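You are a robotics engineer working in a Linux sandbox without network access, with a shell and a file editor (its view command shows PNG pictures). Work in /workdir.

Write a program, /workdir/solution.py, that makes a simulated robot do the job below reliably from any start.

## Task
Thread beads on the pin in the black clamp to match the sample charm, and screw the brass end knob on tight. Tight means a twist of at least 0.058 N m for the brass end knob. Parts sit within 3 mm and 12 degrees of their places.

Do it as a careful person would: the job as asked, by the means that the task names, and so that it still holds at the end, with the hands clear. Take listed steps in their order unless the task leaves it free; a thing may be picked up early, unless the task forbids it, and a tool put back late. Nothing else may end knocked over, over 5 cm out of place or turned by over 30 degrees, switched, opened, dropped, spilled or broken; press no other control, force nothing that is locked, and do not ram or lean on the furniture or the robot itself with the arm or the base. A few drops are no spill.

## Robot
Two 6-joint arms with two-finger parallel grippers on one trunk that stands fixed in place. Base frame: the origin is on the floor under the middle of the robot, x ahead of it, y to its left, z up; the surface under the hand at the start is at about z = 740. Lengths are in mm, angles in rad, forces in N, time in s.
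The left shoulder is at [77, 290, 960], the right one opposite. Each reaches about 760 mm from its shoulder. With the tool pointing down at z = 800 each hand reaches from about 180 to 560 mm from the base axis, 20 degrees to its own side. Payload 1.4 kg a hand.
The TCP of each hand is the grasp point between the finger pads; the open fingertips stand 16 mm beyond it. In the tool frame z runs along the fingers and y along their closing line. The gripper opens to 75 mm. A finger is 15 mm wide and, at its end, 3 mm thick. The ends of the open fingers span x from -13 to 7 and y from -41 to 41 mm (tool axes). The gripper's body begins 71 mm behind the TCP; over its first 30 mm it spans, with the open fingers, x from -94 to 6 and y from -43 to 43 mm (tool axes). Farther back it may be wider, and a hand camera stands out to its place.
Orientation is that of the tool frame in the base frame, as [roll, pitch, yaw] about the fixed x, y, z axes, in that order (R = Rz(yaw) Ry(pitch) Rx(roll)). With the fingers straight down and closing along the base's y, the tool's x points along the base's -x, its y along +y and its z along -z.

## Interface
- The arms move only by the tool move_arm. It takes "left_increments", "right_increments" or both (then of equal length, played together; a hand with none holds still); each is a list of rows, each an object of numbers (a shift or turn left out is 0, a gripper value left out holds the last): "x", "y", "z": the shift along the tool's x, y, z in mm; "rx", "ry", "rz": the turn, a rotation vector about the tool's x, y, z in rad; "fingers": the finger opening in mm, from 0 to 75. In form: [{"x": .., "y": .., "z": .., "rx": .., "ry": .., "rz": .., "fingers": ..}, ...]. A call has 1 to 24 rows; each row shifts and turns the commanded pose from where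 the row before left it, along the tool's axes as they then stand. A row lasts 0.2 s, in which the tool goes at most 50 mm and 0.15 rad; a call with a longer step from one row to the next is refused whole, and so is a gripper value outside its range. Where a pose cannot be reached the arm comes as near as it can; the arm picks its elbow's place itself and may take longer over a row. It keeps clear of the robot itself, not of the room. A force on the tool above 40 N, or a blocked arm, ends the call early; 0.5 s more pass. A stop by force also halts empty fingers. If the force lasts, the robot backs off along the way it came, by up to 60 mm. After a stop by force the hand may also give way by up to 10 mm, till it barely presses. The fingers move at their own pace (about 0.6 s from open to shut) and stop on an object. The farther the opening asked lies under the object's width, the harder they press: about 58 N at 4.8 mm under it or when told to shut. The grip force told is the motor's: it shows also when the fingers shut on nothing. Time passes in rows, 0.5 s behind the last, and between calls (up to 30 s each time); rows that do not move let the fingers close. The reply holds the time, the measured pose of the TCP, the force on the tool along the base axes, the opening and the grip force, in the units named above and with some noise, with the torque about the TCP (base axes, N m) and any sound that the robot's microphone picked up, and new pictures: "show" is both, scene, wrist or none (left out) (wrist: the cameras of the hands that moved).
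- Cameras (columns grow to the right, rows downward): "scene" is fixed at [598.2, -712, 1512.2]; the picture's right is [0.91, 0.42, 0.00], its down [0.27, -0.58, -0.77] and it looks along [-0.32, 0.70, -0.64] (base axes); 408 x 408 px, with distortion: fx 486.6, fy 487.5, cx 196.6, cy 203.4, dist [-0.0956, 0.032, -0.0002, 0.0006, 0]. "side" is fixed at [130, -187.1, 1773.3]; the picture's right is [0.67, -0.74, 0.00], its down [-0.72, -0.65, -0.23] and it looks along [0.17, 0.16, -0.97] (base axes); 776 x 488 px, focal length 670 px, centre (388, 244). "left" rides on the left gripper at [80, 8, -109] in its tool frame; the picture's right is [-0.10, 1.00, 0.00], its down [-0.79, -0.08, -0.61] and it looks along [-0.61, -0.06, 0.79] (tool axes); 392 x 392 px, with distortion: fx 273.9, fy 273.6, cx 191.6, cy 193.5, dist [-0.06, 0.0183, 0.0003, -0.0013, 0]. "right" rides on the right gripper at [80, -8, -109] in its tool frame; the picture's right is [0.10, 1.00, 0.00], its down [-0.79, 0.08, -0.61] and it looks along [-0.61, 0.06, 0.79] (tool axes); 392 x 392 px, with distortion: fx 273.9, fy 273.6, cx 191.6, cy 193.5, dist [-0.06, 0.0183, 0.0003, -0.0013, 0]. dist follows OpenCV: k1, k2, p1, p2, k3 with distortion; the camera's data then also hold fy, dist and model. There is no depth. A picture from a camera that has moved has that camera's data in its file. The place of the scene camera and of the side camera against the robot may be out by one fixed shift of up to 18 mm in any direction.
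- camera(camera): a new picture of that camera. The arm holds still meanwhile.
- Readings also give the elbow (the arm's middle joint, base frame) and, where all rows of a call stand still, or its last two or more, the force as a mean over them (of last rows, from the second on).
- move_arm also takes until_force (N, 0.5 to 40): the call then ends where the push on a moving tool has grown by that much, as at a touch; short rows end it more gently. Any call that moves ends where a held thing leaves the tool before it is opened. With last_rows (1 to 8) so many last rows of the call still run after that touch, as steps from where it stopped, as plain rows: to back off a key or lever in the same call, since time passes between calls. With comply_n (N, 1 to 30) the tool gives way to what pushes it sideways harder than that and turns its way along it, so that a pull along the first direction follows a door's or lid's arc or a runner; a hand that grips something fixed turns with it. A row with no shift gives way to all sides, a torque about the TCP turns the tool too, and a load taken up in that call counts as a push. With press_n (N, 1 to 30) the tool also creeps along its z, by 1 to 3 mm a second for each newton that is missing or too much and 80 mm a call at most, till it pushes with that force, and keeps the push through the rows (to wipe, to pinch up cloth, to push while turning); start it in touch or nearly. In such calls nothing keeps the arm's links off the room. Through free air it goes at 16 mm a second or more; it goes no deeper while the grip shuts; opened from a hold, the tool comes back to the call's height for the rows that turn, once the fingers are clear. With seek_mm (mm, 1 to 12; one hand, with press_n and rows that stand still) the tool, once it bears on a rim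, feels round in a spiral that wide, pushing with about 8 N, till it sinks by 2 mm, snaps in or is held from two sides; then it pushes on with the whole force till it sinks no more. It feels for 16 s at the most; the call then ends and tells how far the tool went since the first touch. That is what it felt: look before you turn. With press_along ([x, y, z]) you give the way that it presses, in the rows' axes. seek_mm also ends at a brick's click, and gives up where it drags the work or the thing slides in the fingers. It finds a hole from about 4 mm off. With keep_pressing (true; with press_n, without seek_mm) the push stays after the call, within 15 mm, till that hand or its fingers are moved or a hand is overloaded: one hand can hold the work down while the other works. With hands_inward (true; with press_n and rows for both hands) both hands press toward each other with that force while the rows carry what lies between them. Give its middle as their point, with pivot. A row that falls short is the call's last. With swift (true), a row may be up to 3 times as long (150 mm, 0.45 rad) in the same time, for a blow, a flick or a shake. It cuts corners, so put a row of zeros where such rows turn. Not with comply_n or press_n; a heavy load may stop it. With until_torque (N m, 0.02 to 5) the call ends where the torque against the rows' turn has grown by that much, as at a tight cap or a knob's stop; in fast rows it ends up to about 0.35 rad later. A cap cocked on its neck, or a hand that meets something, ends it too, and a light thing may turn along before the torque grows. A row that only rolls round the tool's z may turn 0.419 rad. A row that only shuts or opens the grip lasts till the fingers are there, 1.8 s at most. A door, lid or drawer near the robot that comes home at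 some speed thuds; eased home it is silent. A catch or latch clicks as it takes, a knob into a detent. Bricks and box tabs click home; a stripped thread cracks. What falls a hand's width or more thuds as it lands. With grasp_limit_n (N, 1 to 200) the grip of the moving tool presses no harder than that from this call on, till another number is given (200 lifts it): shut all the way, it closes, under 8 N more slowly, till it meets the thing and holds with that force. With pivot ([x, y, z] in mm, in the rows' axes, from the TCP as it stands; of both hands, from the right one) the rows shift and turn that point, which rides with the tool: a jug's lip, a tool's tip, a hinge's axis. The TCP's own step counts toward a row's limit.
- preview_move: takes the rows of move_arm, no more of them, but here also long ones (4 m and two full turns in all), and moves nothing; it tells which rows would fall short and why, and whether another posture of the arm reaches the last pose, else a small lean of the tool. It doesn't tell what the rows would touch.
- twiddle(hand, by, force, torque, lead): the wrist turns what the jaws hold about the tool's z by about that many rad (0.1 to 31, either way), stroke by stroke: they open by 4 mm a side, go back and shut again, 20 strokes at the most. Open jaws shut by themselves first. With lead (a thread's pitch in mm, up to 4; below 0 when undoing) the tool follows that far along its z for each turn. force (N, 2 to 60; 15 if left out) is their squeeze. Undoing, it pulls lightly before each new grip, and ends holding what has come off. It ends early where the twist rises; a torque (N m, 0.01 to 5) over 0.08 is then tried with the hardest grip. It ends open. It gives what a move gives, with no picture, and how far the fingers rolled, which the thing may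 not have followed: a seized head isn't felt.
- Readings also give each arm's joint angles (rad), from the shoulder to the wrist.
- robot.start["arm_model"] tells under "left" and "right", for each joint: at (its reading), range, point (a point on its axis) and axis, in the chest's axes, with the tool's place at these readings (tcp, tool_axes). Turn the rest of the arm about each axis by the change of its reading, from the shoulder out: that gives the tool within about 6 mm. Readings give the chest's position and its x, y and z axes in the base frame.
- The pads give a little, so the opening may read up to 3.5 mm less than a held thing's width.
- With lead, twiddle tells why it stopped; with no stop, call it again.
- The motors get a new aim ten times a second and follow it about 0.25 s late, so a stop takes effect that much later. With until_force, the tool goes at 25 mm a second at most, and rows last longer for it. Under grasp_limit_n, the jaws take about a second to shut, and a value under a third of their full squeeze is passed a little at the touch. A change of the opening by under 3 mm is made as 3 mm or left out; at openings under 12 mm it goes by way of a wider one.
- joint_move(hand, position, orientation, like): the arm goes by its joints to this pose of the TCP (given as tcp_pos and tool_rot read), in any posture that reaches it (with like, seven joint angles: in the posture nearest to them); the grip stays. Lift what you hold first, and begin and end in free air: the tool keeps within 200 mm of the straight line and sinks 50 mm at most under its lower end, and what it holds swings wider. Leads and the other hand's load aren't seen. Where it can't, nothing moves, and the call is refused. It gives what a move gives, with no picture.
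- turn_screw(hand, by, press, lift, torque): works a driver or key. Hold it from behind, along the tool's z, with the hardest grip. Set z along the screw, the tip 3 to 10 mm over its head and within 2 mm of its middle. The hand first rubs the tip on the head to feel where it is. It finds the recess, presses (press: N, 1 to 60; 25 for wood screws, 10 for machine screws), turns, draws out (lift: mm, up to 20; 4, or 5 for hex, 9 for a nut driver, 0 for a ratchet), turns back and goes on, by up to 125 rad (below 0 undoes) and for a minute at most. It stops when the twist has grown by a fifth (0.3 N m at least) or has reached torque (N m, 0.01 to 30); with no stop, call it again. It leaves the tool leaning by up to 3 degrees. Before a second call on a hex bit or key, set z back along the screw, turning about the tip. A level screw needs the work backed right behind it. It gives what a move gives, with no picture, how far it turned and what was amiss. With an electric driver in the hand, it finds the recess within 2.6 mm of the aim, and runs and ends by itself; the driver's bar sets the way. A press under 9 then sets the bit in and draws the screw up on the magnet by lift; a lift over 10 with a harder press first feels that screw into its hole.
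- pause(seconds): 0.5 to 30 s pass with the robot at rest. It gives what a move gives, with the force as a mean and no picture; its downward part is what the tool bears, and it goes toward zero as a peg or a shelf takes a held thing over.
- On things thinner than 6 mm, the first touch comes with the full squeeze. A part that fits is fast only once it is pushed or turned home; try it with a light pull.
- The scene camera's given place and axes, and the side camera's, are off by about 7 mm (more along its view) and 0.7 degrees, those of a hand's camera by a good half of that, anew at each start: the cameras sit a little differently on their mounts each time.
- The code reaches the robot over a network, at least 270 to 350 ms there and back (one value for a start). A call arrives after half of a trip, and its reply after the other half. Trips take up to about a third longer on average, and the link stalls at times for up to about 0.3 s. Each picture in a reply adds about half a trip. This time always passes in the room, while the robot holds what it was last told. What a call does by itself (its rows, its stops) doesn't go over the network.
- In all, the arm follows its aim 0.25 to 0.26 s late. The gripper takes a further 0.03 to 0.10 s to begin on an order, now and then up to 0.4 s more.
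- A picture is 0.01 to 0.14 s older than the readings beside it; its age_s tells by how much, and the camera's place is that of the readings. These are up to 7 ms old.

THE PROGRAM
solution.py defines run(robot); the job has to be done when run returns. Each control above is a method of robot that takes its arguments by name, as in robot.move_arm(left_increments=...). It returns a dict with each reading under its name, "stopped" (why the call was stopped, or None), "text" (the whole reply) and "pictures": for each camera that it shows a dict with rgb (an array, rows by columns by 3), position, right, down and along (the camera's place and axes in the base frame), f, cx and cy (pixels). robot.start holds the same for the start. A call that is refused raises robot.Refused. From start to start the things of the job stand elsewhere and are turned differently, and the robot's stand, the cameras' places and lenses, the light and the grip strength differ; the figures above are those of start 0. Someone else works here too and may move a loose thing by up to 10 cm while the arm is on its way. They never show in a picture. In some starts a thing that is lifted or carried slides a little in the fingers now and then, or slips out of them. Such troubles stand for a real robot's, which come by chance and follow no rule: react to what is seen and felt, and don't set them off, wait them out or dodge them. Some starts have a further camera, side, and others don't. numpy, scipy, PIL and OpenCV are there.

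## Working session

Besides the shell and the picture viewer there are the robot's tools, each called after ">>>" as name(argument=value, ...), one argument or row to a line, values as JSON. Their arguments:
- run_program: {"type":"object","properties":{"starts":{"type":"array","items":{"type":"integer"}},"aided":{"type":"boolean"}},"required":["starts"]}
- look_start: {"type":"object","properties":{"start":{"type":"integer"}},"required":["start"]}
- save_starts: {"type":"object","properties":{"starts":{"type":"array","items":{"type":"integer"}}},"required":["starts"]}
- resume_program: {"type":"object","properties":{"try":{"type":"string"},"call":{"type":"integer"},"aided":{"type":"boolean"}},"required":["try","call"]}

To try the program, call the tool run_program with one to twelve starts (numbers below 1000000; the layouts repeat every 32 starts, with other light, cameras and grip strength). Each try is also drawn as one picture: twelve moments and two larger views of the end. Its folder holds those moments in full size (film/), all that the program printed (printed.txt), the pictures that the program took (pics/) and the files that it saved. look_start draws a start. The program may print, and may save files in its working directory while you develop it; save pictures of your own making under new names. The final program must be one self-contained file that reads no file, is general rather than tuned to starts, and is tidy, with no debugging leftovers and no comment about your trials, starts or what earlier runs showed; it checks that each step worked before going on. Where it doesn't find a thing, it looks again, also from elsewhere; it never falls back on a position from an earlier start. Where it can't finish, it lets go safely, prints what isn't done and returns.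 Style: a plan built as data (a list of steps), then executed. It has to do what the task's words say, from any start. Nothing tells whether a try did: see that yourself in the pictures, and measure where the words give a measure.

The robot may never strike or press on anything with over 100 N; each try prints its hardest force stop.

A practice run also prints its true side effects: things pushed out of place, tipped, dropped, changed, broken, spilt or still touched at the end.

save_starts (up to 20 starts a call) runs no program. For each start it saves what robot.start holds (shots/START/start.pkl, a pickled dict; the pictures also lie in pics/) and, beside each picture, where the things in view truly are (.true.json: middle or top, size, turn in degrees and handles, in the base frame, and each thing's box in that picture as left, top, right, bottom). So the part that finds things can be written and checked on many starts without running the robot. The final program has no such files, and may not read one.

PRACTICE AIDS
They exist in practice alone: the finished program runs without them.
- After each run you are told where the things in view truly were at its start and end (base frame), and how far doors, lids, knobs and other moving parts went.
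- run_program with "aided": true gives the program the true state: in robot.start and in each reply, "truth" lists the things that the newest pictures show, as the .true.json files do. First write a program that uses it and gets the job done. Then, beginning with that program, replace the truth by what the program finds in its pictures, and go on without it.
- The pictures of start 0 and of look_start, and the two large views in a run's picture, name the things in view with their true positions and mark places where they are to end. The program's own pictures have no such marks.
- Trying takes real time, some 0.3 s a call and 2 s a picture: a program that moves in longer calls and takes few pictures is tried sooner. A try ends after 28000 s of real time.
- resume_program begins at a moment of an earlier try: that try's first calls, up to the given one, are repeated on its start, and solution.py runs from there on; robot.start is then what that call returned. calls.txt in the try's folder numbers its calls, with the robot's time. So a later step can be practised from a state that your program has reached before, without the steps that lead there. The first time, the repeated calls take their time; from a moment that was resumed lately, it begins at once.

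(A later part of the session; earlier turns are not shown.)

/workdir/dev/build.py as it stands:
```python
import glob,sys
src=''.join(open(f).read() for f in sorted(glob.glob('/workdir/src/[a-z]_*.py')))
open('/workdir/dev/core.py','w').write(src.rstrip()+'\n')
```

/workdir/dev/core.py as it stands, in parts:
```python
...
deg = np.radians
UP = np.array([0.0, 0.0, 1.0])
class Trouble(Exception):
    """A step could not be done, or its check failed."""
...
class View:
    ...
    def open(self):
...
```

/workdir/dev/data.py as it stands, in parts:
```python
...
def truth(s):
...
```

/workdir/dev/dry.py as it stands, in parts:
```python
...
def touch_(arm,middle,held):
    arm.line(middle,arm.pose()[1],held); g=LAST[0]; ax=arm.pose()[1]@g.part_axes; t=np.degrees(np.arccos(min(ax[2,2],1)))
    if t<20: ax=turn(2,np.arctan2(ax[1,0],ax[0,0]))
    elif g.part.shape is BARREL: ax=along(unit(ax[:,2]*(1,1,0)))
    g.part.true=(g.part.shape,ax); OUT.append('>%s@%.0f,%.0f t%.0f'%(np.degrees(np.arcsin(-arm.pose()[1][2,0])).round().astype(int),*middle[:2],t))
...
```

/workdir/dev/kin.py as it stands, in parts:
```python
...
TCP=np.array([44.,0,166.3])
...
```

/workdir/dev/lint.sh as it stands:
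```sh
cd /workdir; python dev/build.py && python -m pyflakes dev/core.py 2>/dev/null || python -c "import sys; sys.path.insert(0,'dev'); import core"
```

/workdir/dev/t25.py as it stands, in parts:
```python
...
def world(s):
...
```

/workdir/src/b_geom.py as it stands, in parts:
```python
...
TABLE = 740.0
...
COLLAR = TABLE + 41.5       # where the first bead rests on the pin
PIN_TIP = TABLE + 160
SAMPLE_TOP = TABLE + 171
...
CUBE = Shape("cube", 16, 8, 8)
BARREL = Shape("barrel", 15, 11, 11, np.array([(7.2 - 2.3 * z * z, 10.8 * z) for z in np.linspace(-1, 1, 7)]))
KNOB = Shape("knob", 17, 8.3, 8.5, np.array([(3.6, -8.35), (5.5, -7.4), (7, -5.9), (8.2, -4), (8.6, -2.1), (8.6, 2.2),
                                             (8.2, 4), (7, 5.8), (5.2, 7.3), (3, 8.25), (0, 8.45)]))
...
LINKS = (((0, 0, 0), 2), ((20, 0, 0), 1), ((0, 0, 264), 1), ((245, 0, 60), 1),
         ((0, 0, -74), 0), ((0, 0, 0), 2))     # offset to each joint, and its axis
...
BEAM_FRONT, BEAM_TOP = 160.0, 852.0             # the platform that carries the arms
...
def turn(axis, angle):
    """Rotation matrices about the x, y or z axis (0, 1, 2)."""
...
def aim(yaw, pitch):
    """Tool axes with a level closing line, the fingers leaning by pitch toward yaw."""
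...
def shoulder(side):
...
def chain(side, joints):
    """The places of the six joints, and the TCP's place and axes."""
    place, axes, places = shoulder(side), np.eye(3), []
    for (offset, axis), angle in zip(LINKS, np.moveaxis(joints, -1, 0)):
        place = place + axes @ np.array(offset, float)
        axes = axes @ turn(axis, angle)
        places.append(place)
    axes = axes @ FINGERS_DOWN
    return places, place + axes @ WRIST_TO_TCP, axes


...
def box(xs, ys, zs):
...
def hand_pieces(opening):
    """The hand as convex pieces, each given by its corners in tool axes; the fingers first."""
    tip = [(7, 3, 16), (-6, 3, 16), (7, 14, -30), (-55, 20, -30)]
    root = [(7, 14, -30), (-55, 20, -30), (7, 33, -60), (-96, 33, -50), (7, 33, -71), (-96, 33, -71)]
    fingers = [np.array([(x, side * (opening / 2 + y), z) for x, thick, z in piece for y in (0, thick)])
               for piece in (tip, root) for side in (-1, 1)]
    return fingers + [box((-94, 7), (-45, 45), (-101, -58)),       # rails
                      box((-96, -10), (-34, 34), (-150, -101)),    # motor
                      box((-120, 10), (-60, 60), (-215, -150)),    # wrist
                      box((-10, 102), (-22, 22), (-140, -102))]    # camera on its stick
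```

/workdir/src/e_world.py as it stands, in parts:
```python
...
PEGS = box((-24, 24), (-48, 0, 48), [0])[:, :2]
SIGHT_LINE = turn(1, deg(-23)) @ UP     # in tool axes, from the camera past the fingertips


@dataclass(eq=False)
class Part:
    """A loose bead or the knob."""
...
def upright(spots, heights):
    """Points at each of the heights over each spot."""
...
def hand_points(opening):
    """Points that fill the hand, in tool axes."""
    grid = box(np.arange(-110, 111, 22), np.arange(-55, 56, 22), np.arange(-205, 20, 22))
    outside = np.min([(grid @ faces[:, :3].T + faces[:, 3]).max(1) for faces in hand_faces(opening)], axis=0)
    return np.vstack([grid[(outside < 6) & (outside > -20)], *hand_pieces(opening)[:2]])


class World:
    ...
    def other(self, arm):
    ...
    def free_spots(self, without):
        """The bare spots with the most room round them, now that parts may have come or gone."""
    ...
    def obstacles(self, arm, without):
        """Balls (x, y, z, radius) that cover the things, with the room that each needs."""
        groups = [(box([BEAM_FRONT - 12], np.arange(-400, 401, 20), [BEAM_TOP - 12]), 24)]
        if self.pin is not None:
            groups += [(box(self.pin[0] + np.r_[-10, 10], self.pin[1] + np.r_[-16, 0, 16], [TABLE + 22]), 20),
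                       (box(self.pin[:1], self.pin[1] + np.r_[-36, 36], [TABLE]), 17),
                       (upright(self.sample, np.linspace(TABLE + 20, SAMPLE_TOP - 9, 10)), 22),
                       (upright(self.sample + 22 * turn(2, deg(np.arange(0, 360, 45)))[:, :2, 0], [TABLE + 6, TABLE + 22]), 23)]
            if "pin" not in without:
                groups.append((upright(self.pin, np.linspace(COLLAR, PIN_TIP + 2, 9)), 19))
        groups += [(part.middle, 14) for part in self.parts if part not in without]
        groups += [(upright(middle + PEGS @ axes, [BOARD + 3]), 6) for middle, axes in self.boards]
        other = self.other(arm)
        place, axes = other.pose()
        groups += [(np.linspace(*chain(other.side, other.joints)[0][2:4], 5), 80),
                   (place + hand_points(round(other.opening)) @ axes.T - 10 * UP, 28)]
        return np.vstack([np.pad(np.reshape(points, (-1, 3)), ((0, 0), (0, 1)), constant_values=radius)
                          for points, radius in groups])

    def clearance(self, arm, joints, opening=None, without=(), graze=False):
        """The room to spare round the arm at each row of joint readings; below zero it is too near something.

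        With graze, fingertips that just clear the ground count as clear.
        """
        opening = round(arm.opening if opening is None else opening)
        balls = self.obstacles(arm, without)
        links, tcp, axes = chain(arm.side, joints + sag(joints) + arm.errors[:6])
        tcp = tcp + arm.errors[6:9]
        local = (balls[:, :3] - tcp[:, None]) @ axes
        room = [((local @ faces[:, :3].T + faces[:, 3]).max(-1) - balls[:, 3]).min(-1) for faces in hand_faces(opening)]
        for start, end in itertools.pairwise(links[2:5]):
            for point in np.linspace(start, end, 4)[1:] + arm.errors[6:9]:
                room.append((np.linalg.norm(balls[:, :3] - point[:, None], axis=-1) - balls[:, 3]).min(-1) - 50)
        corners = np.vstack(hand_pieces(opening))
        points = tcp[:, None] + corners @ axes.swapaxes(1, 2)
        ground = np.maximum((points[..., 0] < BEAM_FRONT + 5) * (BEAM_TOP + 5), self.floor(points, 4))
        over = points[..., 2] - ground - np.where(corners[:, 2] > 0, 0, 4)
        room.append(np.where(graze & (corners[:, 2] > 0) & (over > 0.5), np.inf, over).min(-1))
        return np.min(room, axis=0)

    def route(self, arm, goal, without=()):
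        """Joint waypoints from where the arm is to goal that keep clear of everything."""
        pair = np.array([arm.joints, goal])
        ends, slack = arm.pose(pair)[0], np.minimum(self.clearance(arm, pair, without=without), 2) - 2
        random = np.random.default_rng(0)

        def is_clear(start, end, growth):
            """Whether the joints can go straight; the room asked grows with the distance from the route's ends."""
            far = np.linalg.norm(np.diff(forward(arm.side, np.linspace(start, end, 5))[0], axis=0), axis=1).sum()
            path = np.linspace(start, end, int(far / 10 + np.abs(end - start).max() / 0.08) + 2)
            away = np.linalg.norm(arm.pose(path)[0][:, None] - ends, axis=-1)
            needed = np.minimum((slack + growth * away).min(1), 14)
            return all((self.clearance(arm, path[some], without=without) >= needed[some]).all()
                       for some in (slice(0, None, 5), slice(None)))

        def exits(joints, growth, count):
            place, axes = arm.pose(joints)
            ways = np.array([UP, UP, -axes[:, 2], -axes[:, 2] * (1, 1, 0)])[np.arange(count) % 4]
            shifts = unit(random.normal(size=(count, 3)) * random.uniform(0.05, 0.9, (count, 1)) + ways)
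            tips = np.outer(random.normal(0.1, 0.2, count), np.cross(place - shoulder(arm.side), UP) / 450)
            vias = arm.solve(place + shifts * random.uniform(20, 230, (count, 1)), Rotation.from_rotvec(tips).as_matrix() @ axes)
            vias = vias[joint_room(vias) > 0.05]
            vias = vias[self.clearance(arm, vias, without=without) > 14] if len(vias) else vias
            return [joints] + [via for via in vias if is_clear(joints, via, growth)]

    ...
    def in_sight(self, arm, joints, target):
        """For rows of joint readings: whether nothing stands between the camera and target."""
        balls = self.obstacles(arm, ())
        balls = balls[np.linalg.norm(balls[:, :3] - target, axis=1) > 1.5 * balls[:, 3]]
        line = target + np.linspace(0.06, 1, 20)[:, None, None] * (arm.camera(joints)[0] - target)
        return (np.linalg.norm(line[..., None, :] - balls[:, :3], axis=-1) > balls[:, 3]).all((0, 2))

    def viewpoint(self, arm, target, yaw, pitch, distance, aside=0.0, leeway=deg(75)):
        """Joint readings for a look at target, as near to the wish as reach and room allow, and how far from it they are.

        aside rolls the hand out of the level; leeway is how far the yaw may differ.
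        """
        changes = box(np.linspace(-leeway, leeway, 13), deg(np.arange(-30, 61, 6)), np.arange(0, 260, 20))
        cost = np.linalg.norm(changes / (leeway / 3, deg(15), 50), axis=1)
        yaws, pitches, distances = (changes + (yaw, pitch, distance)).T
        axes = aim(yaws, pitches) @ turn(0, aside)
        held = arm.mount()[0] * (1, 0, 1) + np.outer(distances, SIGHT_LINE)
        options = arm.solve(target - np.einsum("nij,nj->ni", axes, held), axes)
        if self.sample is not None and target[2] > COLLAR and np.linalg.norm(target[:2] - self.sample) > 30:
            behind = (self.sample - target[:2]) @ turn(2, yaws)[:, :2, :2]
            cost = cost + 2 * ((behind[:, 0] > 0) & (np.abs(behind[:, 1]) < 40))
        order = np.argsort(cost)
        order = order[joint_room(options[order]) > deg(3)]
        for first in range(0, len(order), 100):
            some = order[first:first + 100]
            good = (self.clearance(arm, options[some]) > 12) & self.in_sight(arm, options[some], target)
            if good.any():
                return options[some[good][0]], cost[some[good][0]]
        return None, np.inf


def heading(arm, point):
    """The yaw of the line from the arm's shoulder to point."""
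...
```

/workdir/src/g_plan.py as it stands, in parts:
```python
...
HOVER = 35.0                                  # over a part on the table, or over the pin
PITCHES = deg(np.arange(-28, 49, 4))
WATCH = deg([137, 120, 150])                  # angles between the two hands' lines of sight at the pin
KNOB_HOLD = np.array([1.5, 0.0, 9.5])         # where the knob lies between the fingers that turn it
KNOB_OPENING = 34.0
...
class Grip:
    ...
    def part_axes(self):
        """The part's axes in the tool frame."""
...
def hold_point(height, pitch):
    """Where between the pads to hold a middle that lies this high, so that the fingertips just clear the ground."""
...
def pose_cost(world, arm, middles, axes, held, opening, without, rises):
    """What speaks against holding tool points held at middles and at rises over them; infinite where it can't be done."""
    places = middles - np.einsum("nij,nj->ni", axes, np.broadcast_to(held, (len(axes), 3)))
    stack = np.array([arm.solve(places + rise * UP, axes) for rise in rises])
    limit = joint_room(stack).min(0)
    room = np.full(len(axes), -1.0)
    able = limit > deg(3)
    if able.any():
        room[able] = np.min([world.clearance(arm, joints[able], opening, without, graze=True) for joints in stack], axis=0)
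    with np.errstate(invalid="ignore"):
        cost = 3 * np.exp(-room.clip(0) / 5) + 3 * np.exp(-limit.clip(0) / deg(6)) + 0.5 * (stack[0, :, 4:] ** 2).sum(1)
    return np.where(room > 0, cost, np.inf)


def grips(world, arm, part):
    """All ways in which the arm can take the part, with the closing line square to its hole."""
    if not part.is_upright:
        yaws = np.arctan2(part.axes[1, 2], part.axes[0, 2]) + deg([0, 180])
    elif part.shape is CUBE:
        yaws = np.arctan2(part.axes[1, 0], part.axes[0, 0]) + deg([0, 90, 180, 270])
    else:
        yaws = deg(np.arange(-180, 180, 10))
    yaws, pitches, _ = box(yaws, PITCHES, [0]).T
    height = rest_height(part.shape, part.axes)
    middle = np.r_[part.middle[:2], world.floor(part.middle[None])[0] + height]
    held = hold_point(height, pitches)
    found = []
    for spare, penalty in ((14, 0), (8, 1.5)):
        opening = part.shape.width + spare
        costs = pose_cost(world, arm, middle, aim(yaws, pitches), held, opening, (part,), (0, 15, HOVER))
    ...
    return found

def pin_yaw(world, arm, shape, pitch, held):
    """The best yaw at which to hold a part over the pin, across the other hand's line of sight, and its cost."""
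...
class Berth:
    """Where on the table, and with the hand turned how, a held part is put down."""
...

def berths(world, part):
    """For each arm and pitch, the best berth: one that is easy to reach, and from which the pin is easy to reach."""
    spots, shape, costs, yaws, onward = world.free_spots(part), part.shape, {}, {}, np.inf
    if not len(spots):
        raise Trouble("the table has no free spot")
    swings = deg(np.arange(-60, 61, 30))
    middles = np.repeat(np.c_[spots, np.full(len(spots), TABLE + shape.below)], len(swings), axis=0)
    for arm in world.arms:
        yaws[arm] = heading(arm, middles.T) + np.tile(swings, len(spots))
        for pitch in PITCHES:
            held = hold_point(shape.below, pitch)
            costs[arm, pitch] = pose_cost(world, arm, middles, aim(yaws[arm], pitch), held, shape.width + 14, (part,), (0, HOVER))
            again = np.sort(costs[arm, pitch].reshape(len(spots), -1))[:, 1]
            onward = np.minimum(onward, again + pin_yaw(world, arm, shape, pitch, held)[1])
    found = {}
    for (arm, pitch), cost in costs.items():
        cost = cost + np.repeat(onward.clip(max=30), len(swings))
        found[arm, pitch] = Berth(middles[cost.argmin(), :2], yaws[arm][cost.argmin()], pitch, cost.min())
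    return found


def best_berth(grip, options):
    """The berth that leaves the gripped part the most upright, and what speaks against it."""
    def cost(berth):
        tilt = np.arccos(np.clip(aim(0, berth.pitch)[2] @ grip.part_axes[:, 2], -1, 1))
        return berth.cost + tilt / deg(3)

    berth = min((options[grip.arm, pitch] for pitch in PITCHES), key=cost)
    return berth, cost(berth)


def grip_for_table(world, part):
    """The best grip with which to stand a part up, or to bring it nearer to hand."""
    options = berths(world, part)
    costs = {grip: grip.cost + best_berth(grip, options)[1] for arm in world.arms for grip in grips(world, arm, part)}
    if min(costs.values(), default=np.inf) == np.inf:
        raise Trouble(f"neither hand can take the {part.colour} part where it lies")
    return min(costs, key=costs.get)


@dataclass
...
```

View /workdir/dev/m.png

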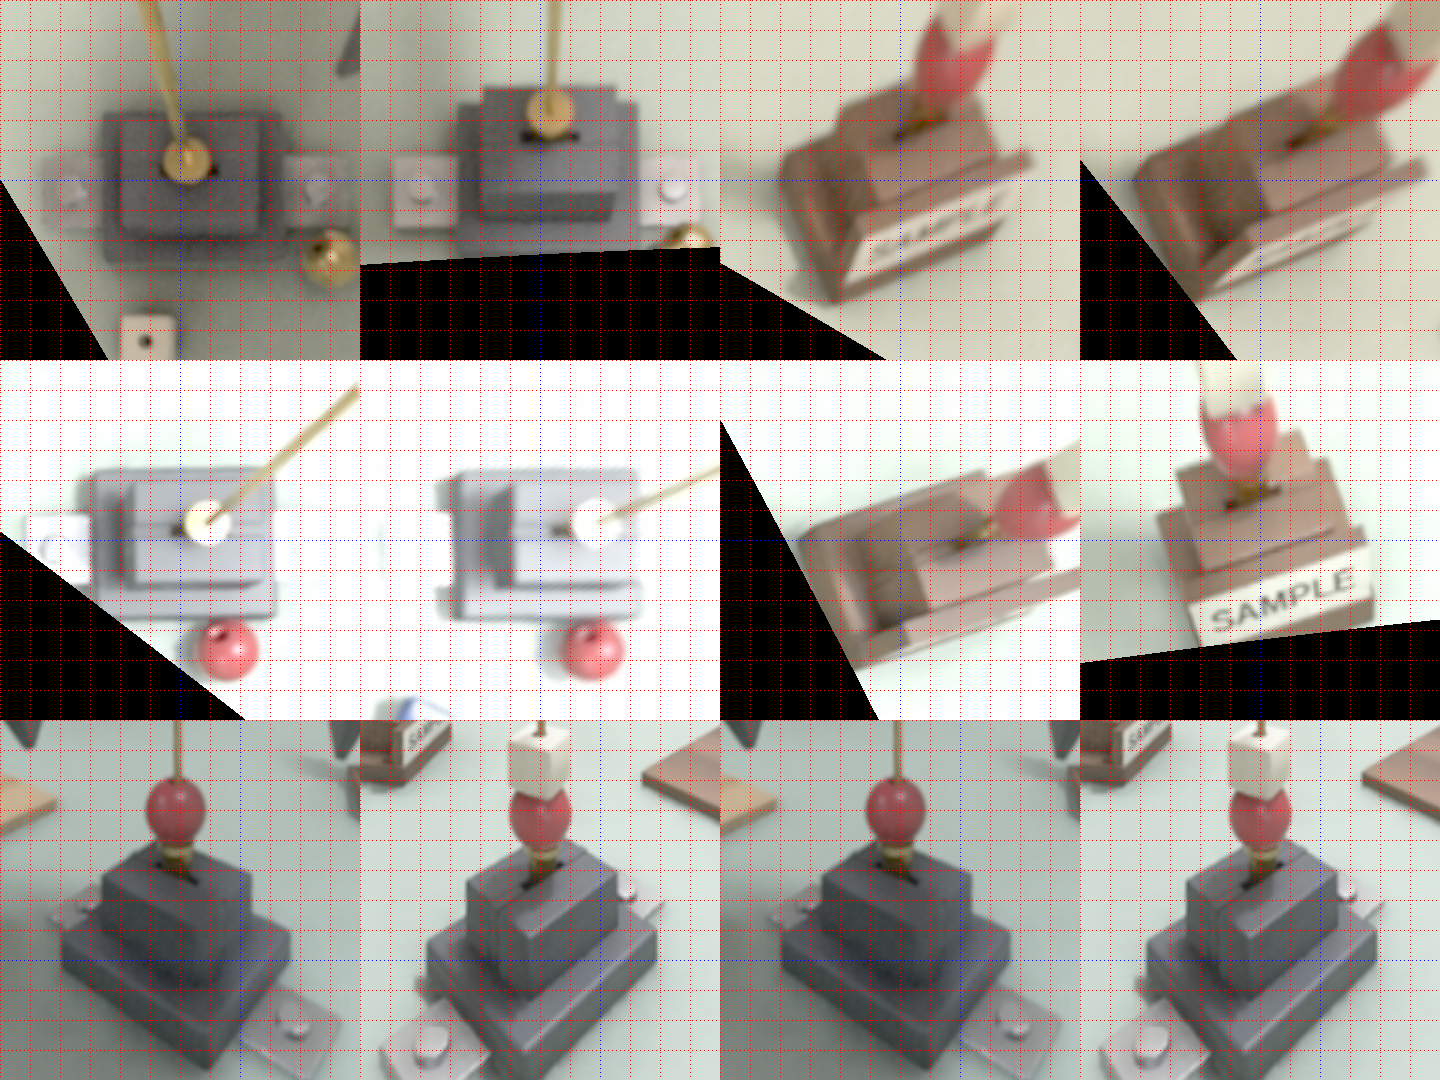

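```bash
cd /workdir && python - <<'E'
p='/workdir/src/b_geom.py'; s=open(p).read()
s=s.replace('''    """The places of the six joints, and the TCP's place and axes."""
    place, axes, places = shoulder(side), np.eye(3), []
    for (offset, axis), angle in zip(LINKS, np.moveaxis(joints, -1, 0)):
        place = place + axes @ np.array(offset, float)
        axes = axes @ turn(axis, angle)
        places.append(place)
''','''    """The places of the first five joints and of the motor that juts from the wrist, and the TCP's place and axes."""
    place, axes, places = shoulder(side), np.eye(3), []
    for (offset, axis), angle in zip(LINKS, np.moveaxis(joints, -1, 0)):
        place = place + axes @ np.array(offset, float)
        places.append(place + (len(places) == 5) * 57 * axes[..., 0])
        axes = axes @ turn(axis, angle)
''')
s=s.replace('''                      box((-96, -10), (-34, 34), (-150, -101)),    # motor
                      box((-120, 10), (-60, 60), (-215, -150)),    # wrist
''','''                      box((-78, -10), (-33, 33), (-195, -101)),    # motor and wrist
''')
open(p,'w').write(s)

p='/workdir/src/e_world.py'; s=open(p).read()
a=s.index("        groups = [(box([BEAM_FRONT - 12]"); b=s.index("        groups += [(upright(middle + PEGS")
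s=s[:a]+'''        groups = [(box([BEAM_FRONT - 12], np.arange(-400, 401, 20), [BEAM_TOP - 12]), 20)]
        if self.pin is not None:
            groups += [(np.r_[self.pin, TABLE] + places, radius) for places, radius in CLAMP]
            groups += [(upright(self.sample, np.linspace(TABLE + 20, SAMPLE_TOP - 9, 12)), 16),
                       (upright(self.sample + 22 * turn(2, deg(np.arange(0, 360, 45)))[:, :2, 0], [TABLE + 10]), 20)]
            if "pin" not in without:
                groups += [(upright(self.pin, np.arange(self.stack_top - 8, COLLAR - 8, -12)), 15),
                           (upright(self.pin, np.arange(PIN_TIP - 1, self.stack_top, -8)), 7)]
        groups += [(part.middle, 12) for part in self.parts if part not in without]
'''+s[b:]
s=s.replace('''SIGHT_LINE =''','''CLAMP = ((box((-18, 18), np.linspace(-24, 24, 7), [6]), 6), (box((-9, 0, 9), (-24, 24), [6]), 6),     # balls that fill it
         (box((-7, 7), (-14, 0, 14), [24]), 12), (box([0], (-41, 41), [1]), 5))
SIGHT_LINE =''')
s=s.replace('''        for start, end in itertools.pairwise(links[2:5]):
            for point in np.linspace(start, end, 4)[1:] + arm.errors[6:9]:
                room.append((np.linalg.norm(balls[:, :3] - point[:, None], axis=-1) - balls[:, 3]).min(-1) - 50)
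''','''        for point, radius in [*((point, 50) for point in np.linspace(*links[2:4], 5)[1:]), (links[5], 40)]:
            apart = np.linalg.norm(balls[:, :3] - (point + arm.errors[6:9])[:, None], axis=-1)
            room.append((apart - balls[:, 3]).min(-1) - radius)
''')
s=s.replace("            needed = np.minimum((slack + growth * away).min(1), 14)","            needed = np.minimum((slack + growth * away).min(1), BERTH)")
s=s.replace("without=without) > 14] if len(vias)","without=without) > BERTH] if len(vias)")
s=s.replace("np.minimum(self.clearance(arm, pair, without=without), 2) - 2","np.minimum(self.clearance(arm, pair, without=without), 7) - 2")
s=s.replace("good = (self.clearance(arm, options[some]) > 12) &","good = (self.clearance(arm, options[some]) > BERTH - 2) &")
s=s.replace("BERTH","LEEWAY").replace("leeway","latitude")
s=s.replace('''SIGHT_LINE =''','''LEEWAY = 20.0                           # room round a travelling arm
SIGHT_LINE =''')
s=s.replace('''        balls = balls[np.linalg.norm(balls[:, :3] - target, axis=1) > 1.5 * balls[:, 3]]
        line = target + np.linspace(0.06, 1, 20)''','''        balls = balls[np.linalg.norm(balls[:, :3] - target, axis=1) > balls[:, 3] + 14] + (0, 0, 0, 4)
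        line = target + np.linspace(0.06, 1, 20)''')
s=s.replace("(place + hand_points(round(other.opening)) @ axes.T - 10 * UP, 28)]","(place + hand_points(round(other.opening)) @ axes.T - 10 * UP, 22)]")
s=s.replace("groups += [(np.linspace(*chain(other.side, other.joints)[0][2:4], 5), 80),","links = chain(other.side, other.joints)[0]\n        groups += [(np.linspace(*links[2:4], 5), 74), (links[5], 55),")
s=s.replace("np.arange(-205, 20, 22))","np.arange(-183, 20, 22))")
open(p,'w').write(s)

p='/workdir/src/h_hand.py'; s=open(p).read(); open(p,'w').write(s.replace("leeway","latitude"))

p='/workdir/src/g_plan.py'; s=open(p).read()
s=s.replace("cost = 3 * np.exp(-room.clip(0) / 5) +","cost = 7 * np.exp(-room.clip(0) / 5) +")
a=s.index("def grips("); b=s.index("    yaws, pitches, _ = box(yaws, PITCHES")
s=s[:a]+'''def grips(world, arm, part, askew=False):
    """All ways in which the arm can take the part: with the closing line square to its hole, unless askew will do."""
    if part.shape is CUBE:
        side = part.axes[:, np.abs(part.axes[2]).argmin()]
        yaws = np.arctan2(side[1], side[0]) + deg(np.add.outer([0, 90, 180, 270], [0, -14, 14][:1 + 2 * askew]).ravel())
    elif part.is_upright:
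        yaws = deg(np.arange(-180, 180, 10))
    else:
        turns = np.arange(0, 360, 10) if askew and part.shape is not BARREL else np.add.outer([0, 180], [0, -10, 10]).ravel()
        yaws = np.arctan2(part.axes[1, 2], part.axes[0, 2]) + deg(turns)
'''+s[b:]
a=s.index("def berths("); b=s.index("@dataclass\nclass Stroke")
s=s[:a]+'''def berths(world, part):
    """For each arm and pitch, the best berths: for a part that will stand, and for one that must be tipped further.

    From the first the pin is easy to reach; at the second the hand can also take the opposite pitch.
    """
    spots, shape, swings = world.free_spots(part), part.shape, deg(np.arange(-60, 61, 30))
    if not len(spots):
        raise Trouble("the table has no free spot")
    middles = np.repeat(np.c_[spots, np.full(len(spots), TABLE + shape.below)], len(swings), axis=0)
    yaws = {arm: heading(arm, middles.T) + np.tile(swings, len(spots)) for arm in world.arms}
    costs, onward, found = {}, 30.0, {}
    for arm, pitch in itertools.product(world.arms, PITCHES):
        held = hold_point(shape.below, pitch)
        costs[arm, pitch] = pose_cost(world, arm, middles, aim(yaws[arm], pitch), held, shape.width + 14, (part,), (0, HOVER))
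        again = np.sort(costs[arm, pitch].reshape(len(spots), -1))[:, 1]
        onward = np.minimum(onward, again + pin_yaw(world, arm, shape, pitch, held)[1])
    for (arm, pitch), cost in costs.items():
        both_ways = (costs[arm, PITCHES[0]] + costs[arm, PITCHES[-1]]).clip(max=30)
        found[arm, pitch] = [Berth(middles[total.argmin(), :2], yaws[arm][total.argmin()], pitch, total.min())
                             for total in (cost + np.repeat(onward, len(swings)), cost + both_ways)]
    return found


def best_berth(grip, options):
    """The berth that leaves the gripped part the most upright, and what speaks against it."""
    rises = aim(0, PITCHES)[:, 2] @ grip.part_axes[:, 2]
    tilts = np.arccos(np.clip(rises if grip.part.shape is KNOB else np.abs(rises), -1, 1))
    chosen = [options[grip.arm, pitch][int(tilt > RIGHTING)] for pitch, tilt in zip(PITCHES, tilts)]
    costs = np.array([berth.cost for berth in chosen]) + tilts / deg(5) + 8 * (tilts > RIGHTING)
    return chosen[costs.argmin()], costs.min()


def grip_for_table(world, part):
    """The best grip with which to stand a part up, or to bring it nearer to hand."""
    options = berths(world, part)
    costs = {grip: grip.cost + best_berth(grip, options)[1] for arm in world.arms for grip in grips(world, arm, part, askew=True)}
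    if min(costs.values(), default=np.inf) == np.inf:
        raise Trouble(f"neither hand can take the {part.colour} part where it lies")
    return min(costs, key=costs.get)


'''+s[b:]
s=s.replace("KNOB_HOLD =","RIGHTING = deg(18)                            # a part that is put down less tilted than this stands up\nKNOB_HOLD =",1)
open(p,'w').write(s)
p='/workdir/dev/dry.py'; s=open(p).read()
s=s.replace("t=np.degrees(np.arccos(min(ax[2,2],1)))","ax=ax*(1,-1,-1) if ax[2,2]<0 and g.part.shape is not KNOB else ax; t=np.degrees(np.arccos(min(ax[2,2],1)))")
open(p,'w').write(s)
E
sh dev/lint.sh; cd dev; python - <<'E'
from data import truth
print(sorted({(truth(s).get('charm pin') or {}).get('yaw',0) for s in range(32)}),[s for s in range(32) if 'sample charm' not in truth(s)])
E
(timeout 560 python dry.py 1 8 9 17 11 > /tmp/d1 2>&1 &) ; timeout 560 python dry.py 18 23 24 25 26 > /tmp/d2 2>&1; sleep 5; cat /tmp/d1 /tmp/d2
```

```text
[-90.0, 0] [4, 5, 17, 18, 19, 22]
1 [465  70] r32(0.3) | l20(1.2) | l20(1.6) | l36(5.9) | l20(0.8) | l24(1.2) | l40(1.0) | | | 25s
8 [465 -30] r20(0.4) | r36(2.5) | r24(0.1) | l36(0.6) | l28(0.9) | r28(0.4) | r20(0.7) | | | 27s
9 [415 -30] r12(3.6) | l16(3.5) | l20(1.5) | l20(0.3) | r40(3.8) | r20(0.3) | r28(0.7) | | | 33s
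Trouble at the step 'thread the cream round bead': neither hand can take the cream part where it lies.
17 [565 -30] r40(1.2) | r40(1.1) | r40(0.0) | r40(0.3) | l44(1.3) | | r40(0.8) | | | 24s
11 [415  70] r28(0.3) | r24(1.7) | r28(0.2) | r44(0.5) >-28@360,-240 t2 r28(0.4) | r28(1.8) | r28(0.3) | l16(1.3) | | | 38s
18 [515 -80] l44(0.5) | l44(1.2) | l44(2.3) | r44(3.4) >44@300,150 t0 r28(0.3) | r24(0.9) | r28(0.3) | r48(4.0) >-28@270,-90 t86 r48(3.2) >-24@300,-120 t33 r8(0.5) >-24@360,-240 t1 r24(0.6) | | | 88s
23 [465 120] l48(4.1) >28@270,90 t38 l-4(1.1) >-28@270,90 t14 l20(0.4) | l20(1.0) | l20(0.0) | l20(0.3) | l40(1.0) | l16(0.1) | l20(0.6) | | | 57s
Trouble at the step 'thread the cream round bead': the right arm has no clear way.
24 [365  20] l16(0.3) | l12(1.5) | l16(0.1) | l16(0.1) | l-4(3.5) | l-4(3.7) >-4@450,270 t0 | r16(0.5) | | | 40s
25 [415  70] l12(0.5) | l16(0.6) | r-20(2.2) >48@570,-270 t16 r28(0.0) | r28(0.3) | r36(2.1) | r28(1.0) | r36(0.9) | | | 36s
26 [465  70] l20(0.5) | l28(1.2) | l24(0.0) | l36(0.4) | l20(0.8) | l20(0.2) | r40(0.9) >-28@270,-90 t25 r8(0.2) >-16@390,-270 t1 r32(0.7) | | | 49s
```

```bash
cd /workdir; ls; ls src dev; wc -l src/*.py; cat dev/lint.sh
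```

```text
dev
pics
runs
shots
solution.py
src
start0
dev:
__pycache__
arm.py
build.py
cal1.pkl
cal1.py
cal2.py
cam.py
core.py
core_old.py
crops.py
data.py
dry.py
kin.py
kin0.py
lint.sh
m.png
m1.png
m2.png
m3.png
mock.py
mock2.py
mont.py
mp.py
off.py
summ.py
summ.txt
t1.py
t10.py
t11.py
t12.py
t13.py
t14.py
t15.py
t16.py
t17.py
t18.py
t19.py
t2.py
t20.py
t21.py
t22.py
t23.py
t24.py
t25.py
t26.py
t27.py
t28.py
t29.py
t3.py
t30.py
t31.py
t32.py
t33.py
t34.py
t35.py
t36.py
t37.py
t38.py
t39.py
t4.py
t40.py
t41.py
t42.py
t43.py
t44.py
t45.py
t46.py
t47.py
t48.py
t49.py
t5.py
t50.py
t51.py
t52.py
t53.py
t54.py
t55.py
t56.py
t57.py
t58.py
t59.py
t6.py
t60.py
t61.py
t62.py
t7.py
t8.py
t9.py
trial.py

src:
a_head.py
b_geom.py
c_arm.py
d_view.py
e_world.py
f_fit.py
g_plan.py
h_hand.py
k_job.py
    28 src/a_head.py
   149 src/b_geom.py
   209 src/c_arm.py
   290 src/d_view.py
   278 src/e_world.py
   348 src/f_fit.py
   187 src/g_plan.py
   235 src/h_hand.py
   334 src/k_job.py
  2058 total
cd /workdir; python dev/build.py && python -m pyflakes dev/core.py 2>/dev/null || python -c "import sys; sys.path.insert(0,'dev'); import core"
```

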